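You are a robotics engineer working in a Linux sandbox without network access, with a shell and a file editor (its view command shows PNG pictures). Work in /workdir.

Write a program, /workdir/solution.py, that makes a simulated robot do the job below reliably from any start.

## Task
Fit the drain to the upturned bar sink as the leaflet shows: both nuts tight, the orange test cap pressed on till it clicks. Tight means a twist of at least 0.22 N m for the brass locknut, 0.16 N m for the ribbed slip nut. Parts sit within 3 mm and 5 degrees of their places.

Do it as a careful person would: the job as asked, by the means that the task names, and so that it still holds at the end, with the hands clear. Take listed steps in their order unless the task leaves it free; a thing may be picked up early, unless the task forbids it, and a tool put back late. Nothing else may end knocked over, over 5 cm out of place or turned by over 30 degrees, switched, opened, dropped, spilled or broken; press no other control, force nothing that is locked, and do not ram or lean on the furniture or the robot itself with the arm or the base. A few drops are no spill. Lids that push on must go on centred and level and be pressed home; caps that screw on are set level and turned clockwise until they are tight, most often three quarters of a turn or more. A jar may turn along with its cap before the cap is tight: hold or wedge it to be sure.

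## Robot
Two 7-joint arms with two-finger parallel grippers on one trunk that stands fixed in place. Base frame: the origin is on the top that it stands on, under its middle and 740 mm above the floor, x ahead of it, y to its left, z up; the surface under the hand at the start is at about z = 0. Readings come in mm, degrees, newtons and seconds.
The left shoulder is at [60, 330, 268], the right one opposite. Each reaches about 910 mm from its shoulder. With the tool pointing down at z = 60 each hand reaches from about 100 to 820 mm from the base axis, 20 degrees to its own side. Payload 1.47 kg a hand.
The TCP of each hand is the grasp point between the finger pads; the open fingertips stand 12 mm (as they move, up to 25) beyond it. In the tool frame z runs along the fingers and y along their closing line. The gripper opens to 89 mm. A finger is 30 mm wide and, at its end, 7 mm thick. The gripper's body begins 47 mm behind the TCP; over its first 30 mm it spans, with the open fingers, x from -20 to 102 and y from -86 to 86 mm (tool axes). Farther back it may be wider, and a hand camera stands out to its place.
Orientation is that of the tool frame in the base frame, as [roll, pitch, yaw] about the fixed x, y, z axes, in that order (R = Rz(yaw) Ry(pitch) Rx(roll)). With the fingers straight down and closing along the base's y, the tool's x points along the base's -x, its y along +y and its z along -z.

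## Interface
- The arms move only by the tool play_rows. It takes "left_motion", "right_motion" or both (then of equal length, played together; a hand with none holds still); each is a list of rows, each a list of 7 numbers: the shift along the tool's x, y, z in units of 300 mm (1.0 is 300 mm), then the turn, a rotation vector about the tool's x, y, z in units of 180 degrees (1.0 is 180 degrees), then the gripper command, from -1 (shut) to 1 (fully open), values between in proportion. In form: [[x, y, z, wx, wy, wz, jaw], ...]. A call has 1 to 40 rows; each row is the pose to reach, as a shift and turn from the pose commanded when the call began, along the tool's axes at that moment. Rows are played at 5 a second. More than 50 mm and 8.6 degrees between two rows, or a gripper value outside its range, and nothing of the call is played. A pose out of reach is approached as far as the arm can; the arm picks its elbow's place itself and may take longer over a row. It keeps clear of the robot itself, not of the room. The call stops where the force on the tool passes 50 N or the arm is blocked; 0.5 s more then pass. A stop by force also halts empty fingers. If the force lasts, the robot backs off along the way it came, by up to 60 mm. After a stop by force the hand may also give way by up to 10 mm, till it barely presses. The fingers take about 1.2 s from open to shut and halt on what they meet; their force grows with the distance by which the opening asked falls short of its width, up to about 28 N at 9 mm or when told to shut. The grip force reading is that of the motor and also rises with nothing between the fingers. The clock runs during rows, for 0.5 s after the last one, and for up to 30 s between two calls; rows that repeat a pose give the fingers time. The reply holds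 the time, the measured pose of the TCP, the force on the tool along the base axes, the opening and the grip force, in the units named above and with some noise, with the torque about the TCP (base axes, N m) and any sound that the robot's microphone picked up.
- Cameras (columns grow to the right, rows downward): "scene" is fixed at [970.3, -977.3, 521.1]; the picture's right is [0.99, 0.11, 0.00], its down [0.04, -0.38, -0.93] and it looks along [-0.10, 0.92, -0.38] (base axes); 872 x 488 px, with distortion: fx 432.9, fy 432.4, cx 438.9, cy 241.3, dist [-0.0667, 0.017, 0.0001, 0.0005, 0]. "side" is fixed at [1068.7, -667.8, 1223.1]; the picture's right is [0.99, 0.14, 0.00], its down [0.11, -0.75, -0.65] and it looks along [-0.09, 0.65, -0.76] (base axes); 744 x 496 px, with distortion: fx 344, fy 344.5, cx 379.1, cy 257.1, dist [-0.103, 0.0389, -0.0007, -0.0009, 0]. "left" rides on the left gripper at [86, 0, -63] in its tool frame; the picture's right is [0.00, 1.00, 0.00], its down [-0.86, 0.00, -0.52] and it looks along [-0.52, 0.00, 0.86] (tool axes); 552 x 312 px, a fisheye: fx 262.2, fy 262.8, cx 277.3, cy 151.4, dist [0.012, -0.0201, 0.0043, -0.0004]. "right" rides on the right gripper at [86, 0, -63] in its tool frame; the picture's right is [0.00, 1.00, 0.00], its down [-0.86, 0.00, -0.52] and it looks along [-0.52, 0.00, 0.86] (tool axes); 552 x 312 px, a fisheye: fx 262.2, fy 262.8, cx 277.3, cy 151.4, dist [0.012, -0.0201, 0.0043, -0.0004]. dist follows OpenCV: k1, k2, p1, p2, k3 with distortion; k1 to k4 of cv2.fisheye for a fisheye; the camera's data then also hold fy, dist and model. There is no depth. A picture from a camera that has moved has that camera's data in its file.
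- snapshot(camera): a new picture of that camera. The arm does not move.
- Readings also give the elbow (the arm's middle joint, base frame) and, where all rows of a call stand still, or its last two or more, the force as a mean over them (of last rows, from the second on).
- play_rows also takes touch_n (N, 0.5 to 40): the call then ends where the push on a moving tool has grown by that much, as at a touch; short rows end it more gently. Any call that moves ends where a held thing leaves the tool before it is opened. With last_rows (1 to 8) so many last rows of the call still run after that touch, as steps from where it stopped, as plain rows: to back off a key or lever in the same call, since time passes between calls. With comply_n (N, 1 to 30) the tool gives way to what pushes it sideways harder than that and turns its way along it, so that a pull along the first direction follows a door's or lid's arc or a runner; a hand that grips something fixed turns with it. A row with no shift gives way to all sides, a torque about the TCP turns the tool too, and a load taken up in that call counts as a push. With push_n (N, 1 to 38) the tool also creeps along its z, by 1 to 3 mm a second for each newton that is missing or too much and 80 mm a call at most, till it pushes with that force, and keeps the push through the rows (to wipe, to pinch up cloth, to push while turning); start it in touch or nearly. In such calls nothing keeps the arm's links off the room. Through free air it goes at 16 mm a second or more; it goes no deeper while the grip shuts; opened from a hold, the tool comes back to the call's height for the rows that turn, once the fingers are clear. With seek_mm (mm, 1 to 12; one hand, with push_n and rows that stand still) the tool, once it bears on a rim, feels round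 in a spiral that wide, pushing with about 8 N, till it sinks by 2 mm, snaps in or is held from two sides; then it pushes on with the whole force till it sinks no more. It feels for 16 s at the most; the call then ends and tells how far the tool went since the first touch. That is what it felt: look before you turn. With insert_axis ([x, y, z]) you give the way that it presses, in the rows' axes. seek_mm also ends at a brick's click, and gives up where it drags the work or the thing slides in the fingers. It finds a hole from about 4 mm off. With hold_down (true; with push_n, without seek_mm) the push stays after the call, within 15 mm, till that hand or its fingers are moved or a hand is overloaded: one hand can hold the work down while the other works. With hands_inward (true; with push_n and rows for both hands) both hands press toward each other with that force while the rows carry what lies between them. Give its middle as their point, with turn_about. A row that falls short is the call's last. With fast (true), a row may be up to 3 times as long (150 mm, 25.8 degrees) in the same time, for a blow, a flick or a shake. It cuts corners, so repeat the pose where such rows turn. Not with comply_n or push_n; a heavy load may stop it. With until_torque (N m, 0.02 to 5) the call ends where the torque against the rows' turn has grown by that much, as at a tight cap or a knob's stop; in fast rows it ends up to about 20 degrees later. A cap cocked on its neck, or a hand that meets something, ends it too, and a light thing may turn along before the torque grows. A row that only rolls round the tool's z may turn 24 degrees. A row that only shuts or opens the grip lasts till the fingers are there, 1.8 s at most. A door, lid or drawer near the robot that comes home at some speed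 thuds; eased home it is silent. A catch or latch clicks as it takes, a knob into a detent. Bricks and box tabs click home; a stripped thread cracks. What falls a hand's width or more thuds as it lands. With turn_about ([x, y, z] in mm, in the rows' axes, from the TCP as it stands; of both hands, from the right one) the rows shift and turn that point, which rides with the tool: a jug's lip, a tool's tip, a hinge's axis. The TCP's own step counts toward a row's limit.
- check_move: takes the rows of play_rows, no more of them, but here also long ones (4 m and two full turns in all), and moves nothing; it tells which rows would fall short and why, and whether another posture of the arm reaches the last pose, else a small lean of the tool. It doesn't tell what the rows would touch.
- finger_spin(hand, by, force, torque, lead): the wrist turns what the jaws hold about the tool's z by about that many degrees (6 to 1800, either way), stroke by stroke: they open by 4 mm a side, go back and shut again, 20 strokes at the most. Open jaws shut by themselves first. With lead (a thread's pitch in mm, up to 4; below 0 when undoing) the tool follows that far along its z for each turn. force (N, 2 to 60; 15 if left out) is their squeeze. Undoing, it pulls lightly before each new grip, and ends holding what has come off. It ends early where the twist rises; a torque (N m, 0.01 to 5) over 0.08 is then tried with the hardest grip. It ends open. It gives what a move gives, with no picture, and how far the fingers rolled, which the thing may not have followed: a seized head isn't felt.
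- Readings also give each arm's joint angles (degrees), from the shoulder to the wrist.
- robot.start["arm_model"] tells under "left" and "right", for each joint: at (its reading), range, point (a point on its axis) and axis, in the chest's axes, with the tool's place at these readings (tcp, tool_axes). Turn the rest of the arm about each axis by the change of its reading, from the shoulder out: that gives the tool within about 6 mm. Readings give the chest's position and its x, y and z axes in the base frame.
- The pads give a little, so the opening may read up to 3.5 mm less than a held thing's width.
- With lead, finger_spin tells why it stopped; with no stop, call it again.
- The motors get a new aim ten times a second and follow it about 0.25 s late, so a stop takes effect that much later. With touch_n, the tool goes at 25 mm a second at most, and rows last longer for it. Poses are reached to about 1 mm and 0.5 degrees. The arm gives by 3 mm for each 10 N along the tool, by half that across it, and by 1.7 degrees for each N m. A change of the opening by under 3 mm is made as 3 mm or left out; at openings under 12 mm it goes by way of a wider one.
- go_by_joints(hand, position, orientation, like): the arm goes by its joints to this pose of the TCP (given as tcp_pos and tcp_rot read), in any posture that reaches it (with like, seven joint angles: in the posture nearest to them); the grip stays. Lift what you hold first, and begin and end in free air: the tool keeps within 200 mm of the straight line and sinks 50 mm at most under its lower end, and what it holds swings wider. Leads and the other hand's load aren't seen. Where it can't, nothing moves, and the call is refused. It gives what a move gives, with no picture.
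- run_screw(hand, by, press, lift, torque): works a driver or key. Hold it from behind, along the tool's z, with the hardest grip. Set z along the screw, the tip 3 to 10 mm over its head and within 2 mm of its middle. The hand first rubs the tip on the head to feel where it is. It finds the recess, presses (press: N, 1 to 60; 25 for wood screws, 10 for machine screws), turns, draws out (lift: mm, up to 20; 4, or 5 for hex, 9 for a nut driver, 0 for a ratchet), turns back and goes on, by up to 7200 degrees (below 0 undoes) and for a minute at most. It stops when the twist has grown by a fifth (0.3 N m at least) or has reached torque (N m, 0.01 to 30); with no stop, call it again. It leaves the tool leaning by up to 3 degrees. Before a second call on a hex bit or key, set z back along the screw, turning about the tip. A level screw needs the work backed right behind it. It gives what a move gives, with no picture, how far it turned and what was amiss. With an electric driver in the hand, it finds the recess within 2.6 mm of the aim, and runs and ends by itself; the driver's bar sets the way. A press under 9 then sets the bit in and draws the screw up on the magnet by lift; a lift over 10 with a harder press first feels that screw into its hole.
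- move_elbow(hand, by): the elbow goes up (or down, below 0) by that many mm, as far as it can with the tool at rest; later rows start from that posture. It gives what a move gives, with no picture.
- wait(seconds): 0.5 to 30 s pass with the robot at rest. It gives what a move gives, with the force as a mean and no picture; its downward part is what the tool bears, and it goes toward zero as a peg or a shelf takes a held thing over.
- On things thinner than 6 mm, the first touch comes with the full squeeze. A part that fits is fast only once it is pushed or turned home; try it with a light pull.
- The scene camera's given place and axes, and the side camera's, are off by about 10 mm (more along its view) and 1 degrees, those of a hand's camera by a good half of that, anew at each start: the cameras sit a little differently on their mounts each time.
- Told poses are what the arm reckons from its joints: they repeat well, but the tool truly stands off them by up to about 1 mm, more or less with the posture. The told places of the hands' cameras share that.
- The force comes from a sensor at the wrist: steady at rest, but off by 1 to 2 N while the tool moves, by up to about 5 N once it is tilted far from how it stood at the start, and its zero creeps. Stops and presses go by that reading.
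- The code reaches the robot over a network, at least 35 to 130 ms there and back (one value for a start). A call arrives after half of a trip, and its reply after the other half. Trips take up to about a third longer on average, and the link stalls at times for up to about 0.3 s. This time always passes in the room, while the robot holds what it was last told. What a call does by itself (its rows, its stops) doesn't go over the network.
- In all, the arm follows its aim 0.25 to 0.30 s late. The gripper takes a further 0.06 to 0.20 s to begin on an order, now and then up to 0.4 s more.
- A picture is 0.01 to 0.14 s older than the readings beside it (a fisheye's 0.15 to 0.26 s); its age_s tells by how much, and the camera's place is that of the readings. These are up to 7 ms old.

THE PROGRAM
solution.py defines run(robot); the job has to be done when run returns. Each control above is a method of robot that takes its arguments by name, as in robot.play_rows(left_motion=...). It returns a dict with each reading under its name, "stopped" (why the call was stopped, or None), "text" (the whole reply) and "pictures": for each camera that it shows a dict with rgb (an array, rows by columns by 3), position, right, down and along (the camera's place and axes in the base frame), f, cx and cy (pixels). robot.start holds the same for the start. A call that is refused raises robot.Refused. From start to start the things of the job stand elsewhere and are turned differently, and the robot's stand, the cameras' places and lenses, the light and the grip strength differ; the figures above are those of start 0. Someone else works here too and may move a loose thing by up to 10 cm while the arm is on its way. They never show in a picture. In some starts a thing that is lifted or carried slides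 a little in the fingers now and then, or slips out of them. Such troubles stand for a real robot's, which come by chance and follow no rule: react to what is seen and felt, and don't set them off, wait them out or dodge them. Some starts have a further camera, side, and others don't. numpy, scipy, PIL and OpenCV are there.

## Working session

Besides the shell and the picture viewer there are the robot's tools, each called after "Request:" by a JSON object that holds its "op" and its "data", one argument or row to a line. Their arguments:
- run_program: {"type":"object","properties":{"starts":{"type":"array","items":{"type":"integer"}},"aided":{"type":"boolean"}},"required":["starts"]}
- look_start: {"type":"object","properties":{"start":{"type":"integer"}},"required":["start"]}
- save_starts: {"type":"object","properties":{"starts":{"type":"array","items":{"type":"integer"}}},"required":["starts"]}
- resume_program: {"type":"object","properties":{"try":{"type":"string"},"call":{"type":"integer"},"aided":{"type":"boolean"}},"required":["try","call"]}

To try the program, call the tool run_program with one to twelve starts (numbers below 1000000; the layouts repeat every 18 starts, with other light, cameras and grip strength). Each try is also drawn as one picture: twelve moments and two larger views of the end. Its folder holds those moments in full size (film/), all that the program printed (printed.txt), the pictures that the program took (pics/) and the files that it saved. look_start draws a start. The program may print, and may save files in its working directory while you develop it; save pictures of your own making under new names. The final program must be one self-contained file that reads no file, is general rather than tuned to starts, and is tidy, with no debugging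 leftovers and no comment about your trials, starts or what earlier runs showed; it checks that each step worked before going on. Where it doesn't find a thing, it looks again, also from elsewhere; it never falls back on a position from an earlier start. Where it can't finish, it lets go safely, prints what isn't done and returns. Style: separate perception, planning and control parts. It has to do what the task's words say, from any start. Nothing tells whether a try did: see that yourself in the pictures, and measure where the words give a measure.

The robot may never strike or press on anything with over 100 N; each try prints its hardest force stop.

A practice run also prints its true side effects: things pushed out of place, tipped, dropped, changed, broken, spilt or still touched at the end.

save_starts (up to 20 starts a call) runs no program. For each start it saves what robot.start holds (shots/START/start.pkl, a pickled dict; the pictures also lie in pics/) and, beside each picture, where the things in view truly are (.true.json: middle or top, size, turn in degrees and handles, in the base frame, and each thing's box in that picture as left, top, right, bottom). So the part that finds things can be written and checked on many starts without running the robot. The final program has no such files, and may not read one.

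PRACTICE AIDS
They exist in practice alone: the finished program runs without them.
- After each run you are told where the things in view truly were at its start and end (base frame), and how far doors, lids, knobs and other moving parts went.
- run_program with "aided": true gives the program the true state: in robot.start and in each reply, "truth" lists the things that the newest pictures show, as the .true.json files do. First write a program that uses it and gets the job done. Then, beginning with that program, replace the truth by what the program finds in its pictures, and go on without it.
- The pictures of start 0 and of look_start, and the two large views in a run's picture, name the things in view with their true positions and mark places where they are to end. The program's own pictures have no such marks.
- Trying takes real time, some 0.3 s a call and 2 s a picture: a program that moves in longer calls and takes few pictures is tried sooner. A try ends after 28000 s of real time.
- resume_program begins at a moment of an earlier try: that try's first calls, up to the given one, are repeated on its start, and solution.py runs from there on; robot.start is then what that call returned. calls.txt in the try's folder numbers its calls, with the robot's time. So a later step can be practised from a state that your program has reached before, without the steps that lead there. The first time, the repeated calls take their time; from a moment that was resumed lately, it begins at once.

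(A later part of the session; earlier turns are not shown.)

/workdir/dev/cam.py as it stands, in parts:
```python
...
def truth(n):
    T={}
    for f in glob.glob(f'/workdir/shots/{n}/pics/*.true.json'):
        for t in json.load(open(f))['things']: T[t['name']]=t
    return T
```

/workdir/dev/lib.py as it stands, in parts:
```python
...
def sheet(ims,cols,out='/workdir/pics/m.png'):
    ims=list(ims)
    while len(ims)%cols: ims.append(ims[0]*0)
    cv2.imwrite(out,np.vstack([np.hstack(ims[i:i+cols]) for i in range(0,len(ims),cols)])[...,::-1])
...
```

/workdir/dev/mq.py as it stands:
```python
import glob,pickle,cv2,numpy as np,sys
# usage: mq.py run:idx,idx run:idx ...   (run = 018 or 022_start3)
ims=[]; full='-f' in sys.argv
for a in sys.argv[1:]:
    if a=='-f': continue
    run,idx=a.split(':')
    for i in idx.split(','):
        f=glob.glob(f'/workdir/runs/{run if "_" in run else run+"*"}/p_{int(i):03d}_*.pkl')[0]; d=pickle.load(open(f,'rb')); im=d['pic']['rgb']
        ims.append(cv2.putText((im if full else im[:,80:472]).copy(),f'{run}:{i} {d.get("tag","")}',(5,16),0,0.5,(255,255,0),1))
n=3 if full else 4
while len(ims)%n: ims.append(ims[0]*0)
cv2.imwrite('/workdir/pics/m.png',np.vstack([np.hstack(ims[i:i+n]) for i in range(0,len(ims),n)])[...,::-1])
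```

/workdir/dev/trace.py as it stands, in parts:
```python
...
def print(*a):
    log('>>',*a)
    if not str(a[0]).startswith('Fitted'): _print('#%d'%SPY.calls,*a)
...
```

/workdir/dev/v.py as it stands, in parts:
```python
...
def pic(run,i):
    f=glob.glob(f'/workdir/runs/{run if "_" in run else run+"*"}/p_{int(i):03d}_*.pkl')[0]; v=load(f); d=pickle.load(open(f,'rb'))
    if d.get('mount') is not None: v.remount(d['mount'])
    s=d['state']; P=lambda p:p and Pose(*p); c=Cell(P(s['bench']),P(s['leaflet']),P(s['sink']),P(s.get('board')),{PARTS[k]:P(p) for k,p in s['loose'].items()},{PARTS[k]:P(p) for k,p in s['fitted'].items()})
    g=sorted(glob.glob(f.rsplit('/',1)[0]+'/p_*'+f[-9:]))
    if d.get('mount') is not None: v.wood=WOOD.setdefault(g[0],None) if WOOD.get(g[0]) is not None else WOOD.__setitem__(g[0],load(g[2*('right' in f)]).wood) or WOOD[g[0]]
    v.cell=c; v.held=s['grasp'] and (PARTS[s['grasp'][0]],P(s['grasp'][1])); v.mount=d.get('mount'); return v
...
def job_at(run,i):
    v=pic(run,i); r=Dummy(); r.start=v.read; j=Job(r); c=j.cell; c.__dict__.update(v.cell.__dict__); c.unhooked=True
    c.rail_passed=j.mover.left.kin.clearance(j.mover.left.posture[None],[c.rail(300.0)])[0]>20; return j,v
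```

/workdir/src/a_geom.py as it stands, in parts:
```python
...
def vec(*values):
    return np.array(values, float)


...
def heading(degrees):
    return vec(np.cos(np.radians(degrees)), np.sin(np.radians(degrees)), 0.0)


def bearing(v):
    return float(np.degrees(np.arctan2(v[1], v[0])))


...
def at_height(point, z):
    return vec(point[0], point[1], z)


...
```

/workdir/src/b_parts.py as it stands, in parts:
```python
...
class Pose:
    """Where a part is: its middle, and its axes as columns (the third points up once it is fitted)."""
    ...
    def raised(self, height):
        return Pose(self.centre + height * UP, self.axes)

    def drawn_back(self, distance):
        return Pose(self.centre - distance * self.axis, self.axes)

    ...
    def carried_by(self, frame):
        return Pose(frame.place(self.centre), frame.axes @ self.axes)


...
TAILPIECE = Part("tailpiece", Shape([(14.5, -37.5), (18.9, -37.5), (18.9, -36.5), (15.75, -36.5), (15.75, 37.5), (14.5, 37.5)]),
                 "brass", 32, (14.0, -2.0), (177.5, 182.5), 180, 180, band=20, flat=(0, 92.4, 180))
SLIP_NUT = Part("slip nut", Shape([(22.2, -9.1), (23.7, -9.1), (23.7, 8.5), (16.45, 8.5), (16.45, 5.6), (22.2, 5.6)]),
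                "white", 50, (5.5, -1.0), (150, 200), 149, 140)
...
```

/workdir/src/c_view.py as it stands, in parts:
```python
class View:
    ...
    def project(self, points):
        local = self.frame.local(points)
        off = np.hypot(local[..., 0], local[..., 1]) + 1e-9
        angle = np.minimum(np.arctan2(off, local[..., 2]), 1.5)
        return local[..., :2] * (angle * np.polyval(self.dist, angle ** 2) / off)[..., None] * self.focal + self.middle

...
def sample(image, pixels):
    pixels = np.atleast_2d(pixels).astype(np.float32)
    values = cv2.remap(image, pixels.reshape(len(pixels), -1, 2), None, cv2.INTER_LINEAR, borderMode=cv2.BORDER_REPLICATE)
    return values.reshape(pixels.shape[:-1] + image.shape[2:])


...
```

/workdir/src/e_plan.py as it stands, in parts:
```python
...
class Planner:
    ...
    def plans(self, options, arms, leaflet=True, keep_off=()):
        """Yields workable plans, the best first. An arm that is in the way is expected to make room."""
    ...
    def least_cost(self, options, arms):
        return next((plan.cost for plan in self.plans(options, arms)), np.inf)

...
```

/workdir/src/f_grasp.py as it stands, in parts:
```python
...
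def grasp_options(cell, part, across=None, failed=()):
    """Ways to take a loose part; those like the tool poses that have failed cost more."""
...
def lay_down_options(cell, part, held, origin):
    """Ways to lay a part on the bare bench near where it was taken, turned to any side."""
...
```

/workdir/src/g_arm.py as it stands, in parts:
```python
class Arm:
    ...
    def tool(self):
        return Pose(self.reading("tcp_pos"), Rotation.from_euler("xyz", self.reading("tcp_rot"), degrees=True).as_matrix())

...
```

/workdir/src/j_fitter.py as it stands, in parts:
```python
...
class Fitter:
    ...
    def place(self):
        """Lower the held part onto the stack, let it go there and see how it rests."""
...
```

View /workdir/pics/m.png

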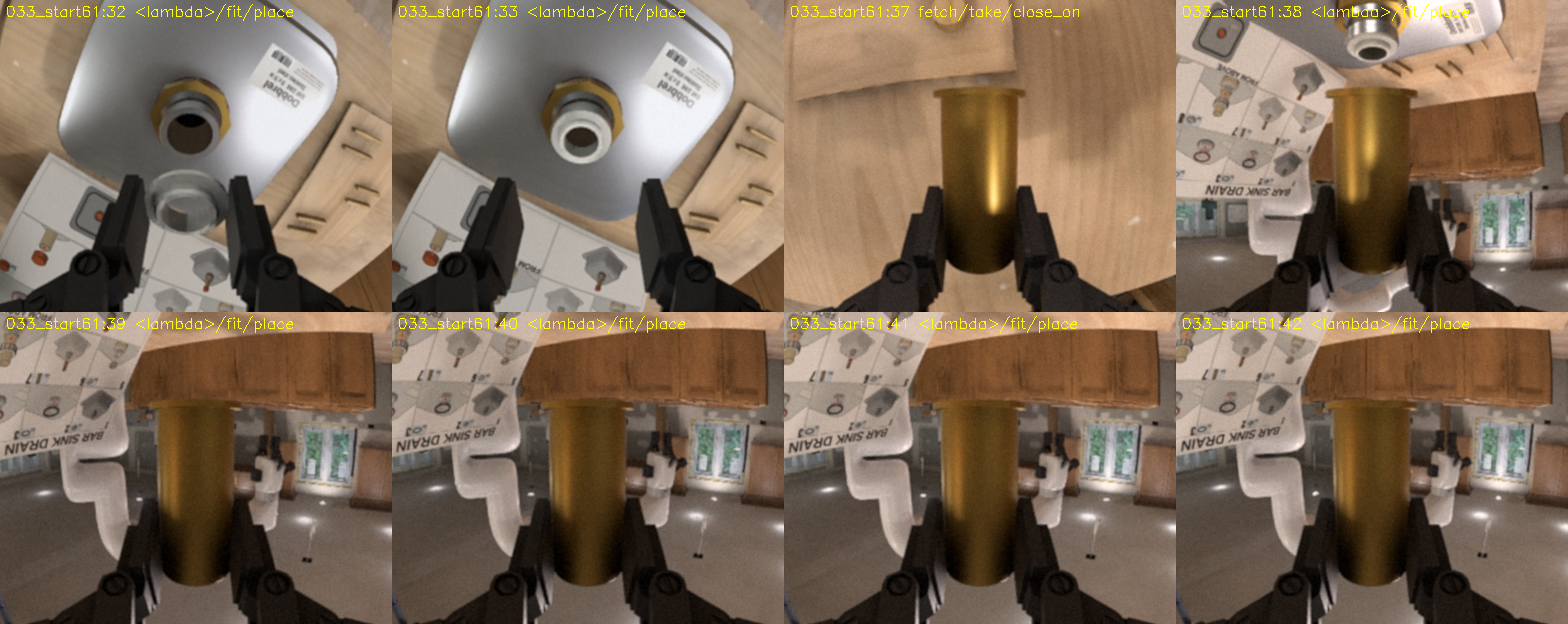

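```bash
cd /workdir && cat > /tmp/a.py <<'EOF'
exec(open('/workdir/dev/v.py').read())
for i in (37,38,39,40,41,42,43,44,48):
    v=pic('033_start61',i); T=v.truth; t=T.get('flanged tailpiece'); w=T.get('tailpiece washer'); s=T.get('upturned bar sink')
    h=v.held[1].carried_by(v.tool)
    print(i,v.tool.centre,'%.1f'%v.tool.tilt,'est',h.centre,'t%.1f'%h.tilt,'flange',h.place(vec(0,0,-37.5)),'true',t and {k:t[k] for k in t if k not in('name','box','size')},w and (w['centre'],w['tilt']),s and s['centre'])
EOF
python /tmp/a.py; grep "sight_held tailpiece from" runs/02[5-7]*/log.txt runs/033_start{55,58,63,64}/log.txt | sed 's/log.txt:#[0-9]*//; s/[0-9]*s sight_held tailpiece//; s/runs.//; s/  */ /g' | cut -c1-150
```

```text
37 [429.5 530.4 100.4] 155.6 est [427.45 504.07  88.2 ] t92.3 flange [424.73 466.7   89.7 ] true {'centre': [427.0, 504.0, 88.0], 'yaw': 168.0, 'tilt': 92, 'foot_top_z': [63.0, 112.0]} ([515.0, 9.0, 141.0], 0) [515.0, 9.0, 70.0]
38 [547.9  67.3 271.6] 129.8 est [546.2   63.32 242.28] t17.4 flange [551.93  72.96 206.5 ] true {'centre': [545.0, 63.0, 243.0], 'yaw': 44.0, 'tilt': 17, 'foot_top_z': [201.0, 286.0]} ([515.0, 9.0, 141.0], 0) [515.0, 9.0, 70.0]
39 [521.1  18.5 271.2] 110.3 est [515.2    7.33 244.79] t0.1 flange [515.12   7.31 207.29] true {'centre': [514.0, 6.0, 246.0], 'yaw': 45.0, 'tilt': 2, 'foot_top_z': [208.0, 285.0]} ([515.0, 9.0, 141.0], 0) [515.0, 9.0, 70.0]
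40 [520.7  18.7 270.8] 109.3 est [514.75   7.46 244.69] t0.4 flange [514.52   7.31 207.19] true {'centre': [513.0, 6.0, 246.0], 'yaw': 45.0, 'tilt': 3, 'foot_top_z': [208.0, 285.0]} ([516.0, 8.0, 141.0], 0) [515.0, 9.0, 70.0]
41 [520.1  19.  270.8] 109.5 est [514.51   7.59 244.86] t0.4 flange [514.4    7.38 207.36] true {'centre': [512.0, 6.0, 246.0], 'yaw': 45.0, 'tilt': 3, 'foot_top_z': [208.0, 285.0]} ([516.0, 8.0, 141.0], 0) [515.0, 9.0, 70.0]
42 [520.4  19.6 270.6] 109.1 est [514.63   7.96 244.81] t0.1 flange [514.6    8.02 207.31] true {'centre': [513.0, 7.0, 246.0], 'yaw': 45.0, 'tilt': 3, 'foot_top_z': [208.0, 285.0]} ([516.0, 8.0, 141.0], 0) [515.0, 9.0, 70.0]
43 [548.   67.1 271.3] 129.9 est [547.46  64.3  242.39] t20.9 flange [554.18  75.91 207.37] true {'centre': [545.0, 63.0, 243.0], 'yaw': 45.0, 'tilt': 18, 'foot_top_z': [200.0, 286.0]} ([516.0, 8.0, 141.0], 0) [515.0, 9.0, 70.0]
44 [520.7  19.2 271.3] 109.6 est [514.91   7.31 245.13] t0.3 flange [514.97   7.1  207.63] true {'centre': [513.0, 6.0, 247.0], 'yaw': 45.0, 'tilt': 2, 'foot_top_z': [208.0, 285.0]} ([516.0, 8.0, 141.0], 0) [515.0, 9.0, 70.0]
48 [548.4  66.5 271. ] 130.0 est [547.69  63.96 242.18] t21.3 flange [554.59  75.72 207.24] true {'centre': [546.0, 62.0, 243.0], 'yaw': 45.0, 'tilt': 18, 'foot_top_z': [200.0, 286.0]} ([516.0, 8.0, 141.0], 0) [515.0, 9.0, 70.0]
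025_start0/ p35 from [ 3.9 0. 30.2] ax-11.8 to [ 4.1 0.2 31.2] t168.8 y15 s=1.60 ax-11.1 | true [ 5.6 0.5 30.1] 
025_start0/ p36 from [ 4.1 0.2 31.2] ax-11.1 to [ 4.2 0. 31. ] t169.1 y15 s=1.53 ax-10.8 | true [ 5. 0.3 29.8] 
026_start20/ p37 from [ 8.1 -0. 29.1] ax-22.9 to [ 7.6 0.2 30.1] t156.0 y48 s=1.60 ax-23.2 | err [-1.1 1.1 1.7] t0 
026_start20/ p38 from [ 7.6 0.2 30.1] ax-23.2 to [ 8.4 0.2 29.6] t155.5 y48 s=1.62 ax-23.6 | err [-0.4 0.7 1. ] t1 
026_start25/ p42 from [-19.2 0. 20.9] ax52.9 to [-20.9 0.3 23.7] t110.8 y90 s=1.62 ax53.3 | err [-1.7 1.7 1.3] t92 
026_start25/ p43 from [-20.9 0.3 23.7] ax53.3 to [-22.5 0. 24.4] t111.9 y90 s=1.59 ax52.9 | err [0.4 0.2 3.1] t2 
026_start28/ p39 from [-18.5 0. 22.2] ax52.9 to [-19.6 0. 23. ] t111.0 y90 s=1.51 ax53.2 | err [-0.6 0.1 1.2] t92 
026_start28/ p40 from [-19.6 0. 23. ] ax53.2 to [-19.1 -0.1 23.2] t111.1 y90 s=1.67 ax53.2 | err [0.8 0.3 1. ] t0 
027_start38/ p44 from [ 4.4 0. 29.8] ax-11.9 to [ 4. 0.4 30.6] t168.0 y37 s=1.55 ax-11.8 | err [-0.4 0.3 0.4] t0 
027_start38/ p45 from [ 4. 0.4 30.6] ax-11.8 to [ 4.3 0.3 31.3] t167.8 y37 s=1.55 ax-12.1 | err [-0.2 -0. 1.7] t0 
027_start39/ p35 from [17.8 0. 24.8] ax-52.9 to [19.5 -0.4 23.4] t110.5 y85 s=1.67 ax-53.4 | err [ 0.4 -0.8 1.2] t92 
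027_start39/ p36 from [19.5 -0.4 23.4] ax-53.4 to [20. -0.2 22.3] t110.4 y85 s=1.55 ax-53.4 | err [ 1.2 -0.9 0.7] t24 
027_start39/ p37 from [20. -0.2 22.3] ax-53.4 to [20.1 -0.1 22.1] t110.2 y85 s=1.57 ax-53.5 | err [ 1.4 -0.8 0.5] t24 
027_start39/ p38 from [20.1 -0.1 22.1] ax-53.5 to [20.1 -0.1 22.1] t110.2 y85 s=1.58 ax-53.5 | err [ 1.4 -0.7 0.4] t24 
027_start39/ p39 from [20.1 -0.1 22.1] ax-53.5 to [20.1 -0.1 22. ] t110.2 y85 s=1.58 ax-53.5 | err [ 1.4 -0.7 0.4] t24 
027_start39/ p40 from [20.1 -0.1 22. ] ax-53.5 to [20.2 -0. 22. ] t110.1 y85 s=1.55 ax-53.5 | err [ 1.4 -0.7 0.4] t24 
027_start39/ p41 from [20.2 -0. 22. ] ax-53.5 to [20.2 -0. 22. ] t110.0 y85 s=1.55 ax-53.5 | err [ 1.5 -0.7 0.3] t24 
027_start39/ p42 from [20.2 -0. 22. ] ax-53.5 to [20.2 -0. 22. ] t110.1 y85 s=1.58 ax-53.5 | err [ 1.4 -0.7 0.3] t24 
027_start39/ p43 from [20.2 -0. 22. ] ax-53.5 to [20.2 -0. 22. ] t110.1 y85 s=1.58 ax-53.5 | err [ 1.4 -0.6 0.3] t24 
027_start40/ p40 from [-15.2 -0. 6.8] ax43.8 to [-13.6 -0.2 4.9] t46.1 y56 s=1.69 ax41.1 | err [ 0.2 0.1 -0.2] t92 
027_start40/ p41 from [-13.6 -0.2 4.9] ax41.1 to [-13.5 -0.1 5.1] t45.8 y56 s=1.70 ax40.9 | err [-0.4 -0.1 0.7] t92 
027_start40/ p42 from [-13.5 -0.1 5.1] ax40.9 to [-13.6 -0.1 5.1] t45.8 y56 s=1.71 ax40.9 | err [-0.4 -0.1 0.7] t92 
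027_start40/ p43 from [-13.6 -0.1 5.1] ax40.9 to [-13.5 -0.1 5.2] t45.9 y56 s=1.69 ax40.9 | err [-0.4 -0.1 0.7] t92 
027_start40/ p44 from [-13.5 -0.1 5.2] ax40.9 to [-13.5 -0.1 5.2] t45.7 y56 s=1.69 ax40.8 | err [-0.4 -0.1 0.7] t92 
027_start40/ p45 from [-13.5 -0.1 5.2] ax40.8 to [-13.6 -0.1 5.2] t45.7 y56 s=1.71 ax40.8 | err [-0.4 -0.1 0.8] t92 
027_start40/ p46 from [-13.6 -0.1 5.2] ax40.8 to [-13.5 -0.1 5.2] t45.8 y56 s=1.71 ax40.8 | err [-0.4 -0.1 0.7] t92 
027_start40/ p47 from [-13.5 -0.1 5.2] ax40.8 to [-13.5 -0.1 5.2] t45.9 y56 s=1.71 ax40.9 | err [-0.4 -0.1 0.7] t92 
027_start40/ p48 from [-13.5 -0.1 5.2] ax40.9 to [-13.5 -0.1 5.2] t45.9 y56 s=1.70 ax40.9 | err [-0.4 -0.1 0.7] t92 
027_start43/ p52 from [-18.6 0. 21. ] ax52.8 to [-20.4 -0.1 22.2] t111.2 y90 s=1.34 ax53.1 | err [-0.6 -0.2 -0.5] t92 
027_start43/ p53 from [-20.4 -0.1 22.2] ax53.1 to [-20.6 -0.4 23.4] t110.9 y90 s=1.45 ax53.2 | err [-0.4 -0.2 1.2] t1 
027_start46/ p37 from [-19. 0. 21.1] ax52.8 to [-20.1 0.1 21.8] t111.7 y90 s=1.28 ax53.0 | err [-0. -1. 0.2] t92 
027_start46/ p38 from [-20.1 0.1 21.8] ax53.0 to [-19.9 0. 22.5] t111.4 y90 s=1.68 ax53.1 | err [-1.5 -0.2 0.5] t0 
033_start55/ p38 from [-15. -0. 3.9] ax43.7 to [-15.6 0. 4.1] t49.6 y-0 s=1.68 ax43.4 | err [ 0.1 0.1 -0.2] t92 
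033_start55/ p41 from [15.3 -0. 30.4] ax-43.7 to [15.2 0.1 31.3] t129.1 y110 s=1.58 ax-44.2 | err [0.1 0.5 1.2] t93 
033_start55/ p42 from [15.2 0.1 31.3] ax-44.2 to [12.4 0.2 30.3] t133.2 y112 s=1.55 ax-41.5 | err [-1.2 0.2 -1.3] t4 
033_start55/ p43 from [12.4 0.2 30.3] ax-41.5 to [12.4 -0.1 30.1] t133.7 y112 s=1.55 ax-41.2 | err [-1.7 -0. -0.4] t1 
033_start58/ p38 from [20.2 -0. 7.7] ax-56.2 to [19.4 0.4 8.2] t80.8 y-105 s=1.65 ax-56.3 | err [-2.5 -0.2 0.2] t92 
033_start58/ p41 from [19.2 -0. 22.9] ax-52.9 to [19.7 0.4 23.5] t111.1 y-110 s=1.58 ax-53.2 | err [0.7 1. 1. ] t92 
033_start58/ p42 from [19.7 0.4 23.5] ax-53.2 to [19. -0.3 23.3] t111.3 y-110 s=1.47 ax-53.1 | err [ 1. -0.3 -0.3] t18 
033_start58/ p43 from [19. -0.3 23.3] ax-53.1 to [18.5 -0. 23.9] t111.4 y-110 s=1.43 ax-53.1 | err [-0.2 -0.5 0.4] t1 
033_start63/ p38 from [-19.1 -0. 18.9] ax56.1 to [-17.9 -0.1 16.3] t100.7 y96 s=1.41 ax56.0 | err [ 1. -0.5 0.3] t92 
033_start63/ p39 from [-17.9 -0.1 16.3] ax56.0 to [-18. 0.7 16.7] t100.5 y96 s=1.66 ax56.0 | err [0. 0.7 0. ] t29 
033_start64/ p37 from [18.3 -0. 21.5] ax-52.9 to [18.4 -0.1 21.4] t111.3 y-90 s=1.53 ax-53.1 | err [0.1 0. 0.2] t92 
033_start64/ p38 from [18.4 -0.1 21.4] ax-53.1 to [18.7 0.3 21.6] t111.8 y-90 s=1.51 ax-52.9 | err [1.1 0.5 0.3] t18 
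```

```bash
cd /workdir && grep -B9 -A3 "tailpiece is hung up" runs/033_start61/log.txt | cut -d' ' -f2,4- | sed 's/  */ /g' | cut -c1-170; echo; awk '/Fitted: locknut/{f=1} /#437/{exit} f' runs/033_start59/log.txt | grep -v "look_closer\|nearby" | cut -d' ' -f2,4- | sed 's/  */ /g' | cut -c1-150 | awk '!/feel/ || ++n%5==1'; python dev/mq.py 033_start59:30,31,32,36,37,38,39,40
```

```text
p92 sight_stack [515.2 7.4 140. ] t0.0 y1 s=0.48| err [ 0.2 -1.6 0. ] t0 y91.0 
p92 feel True left [521.5 19.2 208.6] F[0.1 0.4 0.4] w31.6 short 5.9 
p92 lower False 
p93 sight_held tailpiece from [18.9 0.6 20.8] ax-53.7 to [18.7 0.7 20.2] t109.2 y-90 s=1.44 ax-53.8 | err [ 2.1 0.8 -1.1] t1 
p93 feel True left [521. 19.1 208.6] F[0.3 0.2 0.7] w31.6 short 6.7 
p93 feel False left [522.9 21. 203.7] F[-0.3 0.6 2.8] w31.6 short 1.9 
p93 lower True 
p94 sight_stack [515.4 7. 140. ] t0.0 y1 s=0.42| err [ 0.4 -2. 0. ] t0 y91.0 
p94 sight_on_stack tailpiece [516.2 6.5 182.3] t12.3 y142 s=1.42| err [ 1.2 -1.5 2.3] t0 y48.0 
p94 >> Setback: the tailpiece is hung up.
p94 park True right 
p94 park True left 
p94 start right c2/0 q[ 94 18 -66 75 4 77 31] [532.3 7. 463.1] t156.0 y0 

p27 >> Fitted: locknut.
p27 start right c40/37 q[ 73 38 -8 82 -5 46 -64] [383.6 314.4 33.6] t163.1 y134 
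p28 sight_again tailpiece washer [386. 320.4 11.8] t27.3 y-5 s=1.25| err [-0. 1.4 0.8] t28 y130.0 
p29 sight_again tailpiece washer [385.3 320.1 12.1] t29.3 y-4 s=1.19| err [-0.7 1.1 1.1] t28 y130.0 
p29 feel False right [383.1 314.7 32.6] F[-0.2 -0.1 0. ] w52.8 short 0.2 
p30 sight_held tailpiece washer from [ 0.2 -0. 21.5] ax23.0 to [ 0.2 0.6 22.5] t153.8 y149 s=1.43 ax25.2 | err [1. 0.7 0.3] t29 
p30 start right c3/0 q[ 61 -2 -20 129 -12 27 19] [502.3 26.6 159.1] t153.8 y30 
p31 sight_held tailpiece washer from [ 0.2 0.6 22.5] ax25.2 to [ 0.2 -0.7 22.9] t153.0 y148 s=1.25 ax25.9 | err [ 1. -1.5 1. ] t2 
p31 sight_stack [512. 30.9 140. ] t0.0 y71 s=0.62| err [1. 1.9 0. ] t0 y161.0 
p31 lower False 
p32 sight_held tailpiece washer from [ 0.2 -0.7 22.9] ax25.9 to [ 0.4 -0.9 22.6] t153.5 y149 s=1.28 ax25.4 | err [ 1.3 -1.1 0.6] t2 
p32 feel True right [503.4 25. 165.1] F[-0.9 -0.5 0.2] w36.8 short 5.3 
p32 lower False 
p33 sight_held tailpiece washer from [ 0.4 -0.9 22.6] ax25.4 to [ 0.5 -1. 22.5] t153.4 y148 s=1.26 ax25.5 | err [ 1.6 -1.7 0.2] t2 
p33 feel True right [500.8 24.7 166.3] F[-0.1 -0.2 0.5] w36.8 short 7.5 
p33 lower False 
p34 sight_held tailpiece washer from [ 0.5 -1. 22.5] ax25.5 to [ 0.5 -0.8 22.5] t151.5 y148 s=1.24 ax27.2 | err [ 1.8 -1.6 0.5] t2 
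p34 feel True right [504.9 25.8 166.1] F[-0.6 -2.3 0.8] w36.8 short 7.8 
p34 feel True right [504.3 25.5 165.7] F[-0.6 -0.3 0.2] w36.8 short 7.4 
p34 lower False 
p35 sight_held tailpiece washer from [ 0.5 -0.8 22.5] ax27.2 to [ 0.8 -1. 22.1] t151.5 y148 s=1.31 ax27.2 | err [ 2.3 -1.4 0.3] t2 
p35 >> Setback: the tailpiece washer did not go on.
p35 start right c2/0 q[ 61 0 -12 124 -33 42 72] [500.7 30. 158. ] t151.5 y0 
p36 sight_held tailpiece washer from [ 0.8 -1. 22.1] ax27.2 to [ 0.3 -1.2 22. ] t152.9 y148 s=1.17 ax25.9 | err [ 0.4 -2. 0. ] t2 
p36 sight_stack [511.4 30.9 140. ] t0.0 y71 s=0.58| err [0.4 1.9 0. ] t0 y161.0 
p36 lower False 
p37 sight_held tailpiece washer from [ 0.3 -1.2 22. ] ax25.9 to [ 0.2 -1.4 22.5] t152.0 y148 s=1.21 ax26.7 | err [ 0.6 -1.9 -0.4] t2 
p37 feel True right [500.2 30.5 165. ] F[-0.5 -0.6 -0.5] w36.8 short 6.3 
p37 lower True 
p38 sight_stack [510.4 30.2 140. ] t0.0 y71 s=0.41| err [-0.6 1.2 0. ] t0 y161.0 
p38 sight_on_stack tailpiece washer [510.1 30. 140.9] t0.4 y-151 s=1.47| err [ 0.1 2. -0.1] t0 y-14.0 
p38 >> Fitted: tailpiece washer.
p38 park True right 
p38 start left c32/22 q[-151 -11 160 118 16 52 84] [545.2 197.9 32. ] t171.7 y84 
p39 sight_again tailpiece [548.8 217.1 17.3] t92.4 y-6 s=1.37| err [-0.2 -0.9 0.3] t92 y-5.0 
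p40 sight_again tailpiece [548.3 216.5 15.9] t91.9 y-6 s=1.55| err [-0.7 -1.5 -1.1] t92 y-5.0 
p41 sight_held tailpiece from [19.6 -0. 9.6] ax-56.1 to [19.9 -0.2 8.4] t80.0 y90 s=1.55 ax-56.1 | err [-0.4 -0.1 1.2] t92 
p41 >> Setback: no safe way there was found.
p41 >> Setback: no safe way there was found.
p41 >> Setback: no safe way there was found.
p41 start left c9/0 q[-131 -17 140 119 25 50 77] [546.1 198.3 27.9] t171.9 y84 
p41 park True right 
p41 park True left 
p41 start right c3/0 q[ 75 15 -39 71 -6 79 38] [527.3 30.2 463.1] t156.0 y0 
p42 start right c3/0 q[ 58 19 -37 63 33 91 -63] [510.4 47.1 463.1] t156.0 y90 
p43 find_sink ([511.4 31. 140. ] t0.0 y71, 0.78) 
p43 start right c2/0 q[ 57 29 -29 74 14 81 29] [544.4 31. 273.8] t180.0 y0 
p44 sight_stack [511.8 31.1 140. ] t0.0 y71 s=0.43| err [0.8 2.1 0. ] t0 y161.0 
p44 start right c2/0 q[ 64 50 -24 40 0 77 50] [544. 216.2 304.3] t156.0 y0 
p45 find_board ([489.2 362.5 -0. ] t0.0 y90, 0.79) 
p45 spot_parts cap[466 265 20]25 nut[634 462 13]1 iece[548 221 20]95 
p45 park True right 
p45 start left c35/23 q[-152 -12 163 118 11 51 88] [545.9 202.3 28.6] t174.5 y84 
p46 sight_again tailpiece [548.5 217.5 17.3] t92.4 y-7 s=1.39| err [-0.5 -0.5 -0.7] t92 y-6.0 
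p47 sight_again tailpiece [548.2 217.3 17.3] t92.4 y-7 s=1.49| err [-0.8 -0.7 -0.7] t92 y-6.0 
```

View /workdir/pics/m.png

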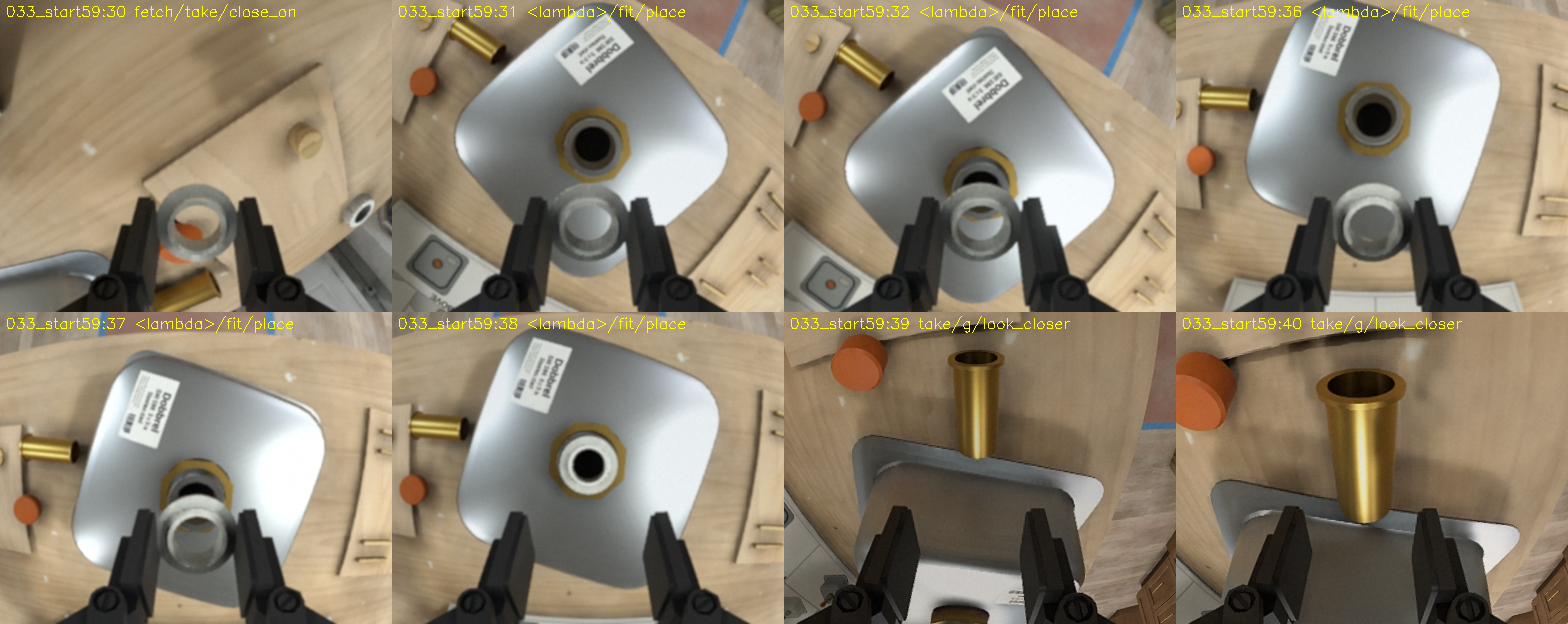

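```bash
cd /workdir && cat > /tmp/a.py <<'EOF'
exec(open('/workdir/dev/v.py').read())
def ortho(v,c,z,yaw,half=45,s=0.25):
    g=np.arange(-half,half,s); X,Y=np.meshgrid(g,-g); P=at_height(c,z)+X[...,None]*heading(yaw)+Y[...,None]*heading(yaw+90)
    im=sample(v.image,v.project(P)).astype(np.uint8).copy()
    for k in range(-40,41,10):
        p=int((k+half)/s); cv2.line(im,(p,0),(p,6),(255,0,0)); cv2.line(im,(0,p),(6,p),(255,0,0))
    return im
ims=[]
for run,i,n in (('033_start55',11,'rubber gasket'),('033_start55',12,'rubber gasket'),('033_start63',12,'rubber gasket'),('033_start63',18,'friction ring')):
    v=pic(run,i); t=v.truth[n]; ims.append(ortho(v,vec(*t['centre']),21,t['yaw']))
for run,i,j,n in (('033_start55',13,12,'rubber gasket'),('033_start63',13,12,'rubber gasket'),('033_start63',19,18,'friction ring'),('033_start63',24,23,'brass locknut')):
    v=pic(run,i); t=pic(run,j).truth[n]; ims.append(ortho(v,vec(*t['centre']),21,t['yaw']))
sheet(ims,4)
EOF
python /tmp/a.py; for s in 57 62; do grep -B7 -A1 "Setback: the right arm was stopped" runs/033_start$s/log.txt | grep -v "text\|nearby\|look_cl" | cut -d' ' -f1- | sed 's/  */ /g' | cut -c1-170; done
```

```text
#91 p12 131s sight_again rubber gasket [ 541.2 -245.4 23. ] t0.0 y0 s=1.68| err [-1.8 -0.4 -0. ] t0 y107.0 
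#93 p12 136s feel False right [ 549.7 -268.3 46.2] F[-0.1 0.2 -0.2] w26.0 short 0.3 
#96 p12 140s stopped play_rows stopped in row 3 (right hand): the held thing left the tool; the commanded pose is now the measured one
#96 p12 140s >> Setback: the right arm was stopped: stopped in row 3 (right hand): the held thing left the tool; the commanded pose is now the measured one.
#96 p12 140s >> Setback: the rubber gasket is not in the hand.
--
#109 p15 157s sight_again rubber gasket [ 538.1 -247.2 23. ] t0.0 y0 s=1.68| err [-1.9 -0.2 -0. ] t0 y90.0 
#114 p15 165s feel False right [ 521.9 -229. 46. ] F[-0.2 0.3 -0.4] w26.0 short 0.6 
#119 p16 170s sight_held rubber gasket from [ 0.2 -24.2 23. ] ax-0.2 to [ 0.4 -23.5 24.1] t179.8 y-139 s=1.82 ax0.2 | err [1.5 1.1 0.7] t0 
#120 p16 173s stopped go_by_joints stopped (right hand): the held thing left the tool; the commanded pose is now the measured one
#120 p16 173s >> Setback: the right arm was stopped: stopped (right hand): the held thing left the tool; the commanded pose is now the measured one.
#121 p16 174s start right c1/0 q[ 31 7 -19 124 3 49 148] [ 521.9 -229. 46. ] t179.8 y-138 
--
#239 p32 334s sight_again locknut [ 388. -292.7 26.4] t0.0 y17 s=1.82| err [-2. -0.7 -0.6] t0 y107.0 
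#239 p32 334s rail_bearing 106 
#244 p32 342s feel False right [ 387.7 -292.9 43.6] F[-0.1 0.4 -0.4] w72.0 short 0.4 
#247 p32 347s stopped play_rows stopped in row 3 (right hand): the held thing left the tool; the commanded pose is now the measured one
#247 p32 347s >> Setback: the right arm was stopped: stopped in row 3 (right hand): the held thing left the tool; the commanded pose is now the measured one.
#247 p32 347s >> Setback: the locknut is not in the hand.
#76 p12 105s feel False right [ 591.1 -180.7 46.2] F[ 0. 0. -0.1] w26.0 short 0.6 
#81 p13 110s sight_held rubber gasket from [ 0.3 -24.2 23.2] ax-0.0 to [ 0.2 -24.9 23.1] t179.6 y75 s=1.69 ax-0.4 | err [ 0.8 -0.8 0. ] t0 
#83 p13 116s park True left 
#87 p13 121s stopped go_by_joints stopped (right hand): the held thing left the tool; the commanded pose is now the measured one
#87 p13 121s >> Setback: the right arm was stopped: stopped (right hand): the held thing left the tool; the commanded pose is now the measured one.
#87 p13 121s >> Setback: the rubber gasket is not in the hand.
```

View /workdir/pics/m.png

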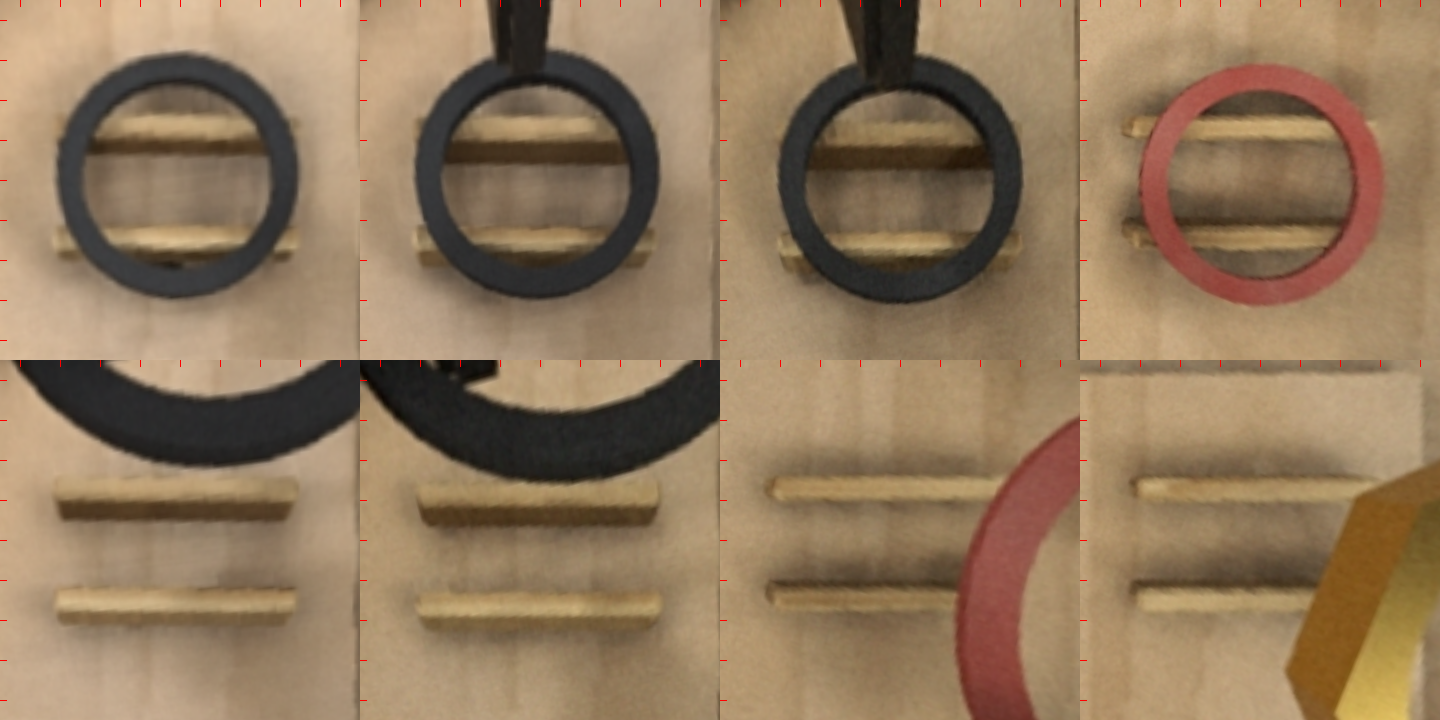

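```bash
cd /workdir && cat > /tmp/a.py <<'EOF'
exec(open('/workdir/dev/v.py').read())
for run,i in (('033_start59',41),('027_start40',40)):
    j,v=job_at(run,i); c=j.cell; m=j.mover; held=v.held[1]; arm=min(m.arms,key=lambda a:np.linalg.norm(a.tool.centre-v.tool.centre))
    origin=v.tool.drawn_back(-50).raised(-25); O=lay_down_options(c,TAILPIECE,held,origin); t=time.time()
    P=list(m.planner.plans(O,[arm])); print(run,arm.name,origin.centre,len(O),len(P),'%.0fs'%(time.time()-t),c.bench.centre,bearing(c.bench.axes[:,0]),{p.name:q.centre for p,q in c.loose.items()},c.board and c.board.centre)
    for p in P[:12]:
        pose=held.carried_by(p.option.poses[-1]); cc=replace(c,loose={**c.loose,TAILPIECE:pose}); G=grasp_options(cc,TAILPIECE)
        print('  %.0f'%p.cost,pose.centre,'%.0f'%bearing(pose.axis),[round(g.cost) for g in G],m.planner.least_cost([g for g in G if g.cost<8],m.arms))
j,v=job_at('033_start58',45); c=j.cell; m=j.mover; c.loose[SLIP_NUT]=Pose(vec(718.4,269,9.1)); G=grasp_options(c,SLIP_NUT); print(len(G),c.board.centre,bearing(c.board.axes[:,0]))
c.loose[SLIP_NUT]=pic('033_start58',45).cell.loose[SLIP_NUT]; G=grasp_options(c,SLIP_NUT); print(len(G),c.loose[SLIP_NUT])
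EOF
python /tmp/a.py; grep "slip nut" runs/033_start58/log.txt | head -8 | cut -c1-150;  python dev/mq.py 033_start58:45,29,30 033_start55:39
```

```text
033_start59 left [546.23 199.    27.5 ] 16 0 0s [700.58 655.08   0.  ] -0.014729738896835836 {'test cap': array([466.49, 264.93,  19.99]), 'slip nut': array([634.42, 461.59,  13.16])} [489.13 361.92  -0.  ]
027_start40 left [470.28 294.84  29.61] 50 17 1s [1032.6   321.98    0.  ] -45.15109048281276 {'test cap': array([588.66, 178.37,  13.8 ]), 'slip nut': array([716.14, 263.96,  20.39])} [618.81 230.37  -0.  ]
  19 [475.98 290.45  19.22] 52 [0, 0, 2, 2, 4, 4, 6, 6, 12, 12, 16, 16, 22, 22, 44] 23.98339145512737
  23 [475.98 290.45  19.22] -128 [15, 12, 16, 22, 22, 44, 44, 48, 48] inf
  29 [512.98 327.45  19.22] 52 [0, 0, 2, 2, 4, 4, 6, 6, 12, 12, 16, 16, 22, 22, 44, 44, 49, 48] 24.63933893282152
  41 [549.98 364.45  19.22] 52 [0, 0, 2, 2, 4, 4, 6, 6, 12, 12, 16, 16, 22, 22, 44, 44, 53, 48] 48.31084916884405
  46 [549.98 401.45  19.22] 82 [0, 0, 2, 2, 4, 4, 6, 6, 12, 12, 16, 16, 22, 22, 44, 44, 63, 48] inf
  48 [549.98 401.45  19.22] 112 [0, 0, 2, 2, 4, 4, 6, 6, 12, 12, 16, 16, 22, 22, 51, 44, 48] inf
  52 [586.98 401.45  19.22] 52 [0, 0, 2, 2, 4, 4, 6, 6, 12, 12, 16, 16, 22, 22, 44, 44, 54, 48] 53.64780263895876
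  58 [549.98 438.45  19.22] 112 [0, 0, 2, 2, 4, 4, 6, 6, 12, 12, 16, 16, 22, 22, 44, 44, 68, 48] inf
  60 [586.98 438.45  19.22] 82 [0, 0, 2, 2, 4, 4, 6, 6, 12, 12, 16, 16, 22, 22, 44, 44, 66, 48] inf
  60 [586.98 438.45  19.22] 52 [0, 0, 2, 2, 4, 4, 6, 6, 12, 12, 16, 16, 22, 22, 44, 44, 48, 48] inf
  68 [623.98 401.45  19.22] -8 [0, 0, 2, 2, 4, 4, 6, 6, 12, 12, 16, 16, 22, 22, 44, 44, 48, 48] inf
  92 [586.98 438.45  19.22] 142 [0, 0, 2, 2, 4, 4, 6, 6, 12, 12, 16, 16, 22, 22, 44, 44, 48, 48] inf
6 [617.6  231.78  -0.  ] 46.73198717615765
76 Pose(centre=array([715.87, 262.3 ,  20.54]), axes=array([[ 0.97, -0.03,  0.23],
       [-0.01,  0.98,  0.18],
       [-0.23, -0.17,  0.96]]))
#359 p45 527s sight_again slip nut [718.4 269.    9.1] t0.0 y1 s=1.58| err [ 0.4  2.  -5.9] t15 y-118.0 
#397 p50 596s sight_again slip nut [717.9 269.6   9.1] t0.0 y1 s=1.53| err [-0.1  2.6 -5.9] t15 y-118.0 
#426 p55 645s sight_again slip nut [716.5 268.5  14.1] t12.9 y-1 s=1.77| err [-1.5  1.5 -0.9] t15 y-118.0 
#430 p56 650s sight_again slip nut [717.2 267.4  14.9] t14.9 y1 s=1.53| err [-0.8  0.4 -0.1] t15 y-118.0 
#433 p57 654s sight_again slip nut [717.7 268.   15.5] t16.8 y-0 s=1.50| err [-0.3  1.   0.5] t15 y-118.0 
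#443 p58 668s sight_held slip nut from [ 1.  -0.  17.2] ax11.9 to [ 1.1  0.  18.8] t170.9 y18 s=1.45 ax9.0 | err [-1.  -0.5  0.6] t15 
#447 p59 675s sight_held slip nut from [ 1.1  0.  18.8] ax9.0 to [ 1.1 -0.1 18.6] t171.7 y18 s=1.57 ax8.2 | err [-0.4 -0.7  1. ] t1 
#459 p60 697s sight_on_stack slip nut [417.3  36.6 148.4] t0.7 y12 s=1.49| err [-1.7  0.6 -0.6] t0 y-104.0 
```

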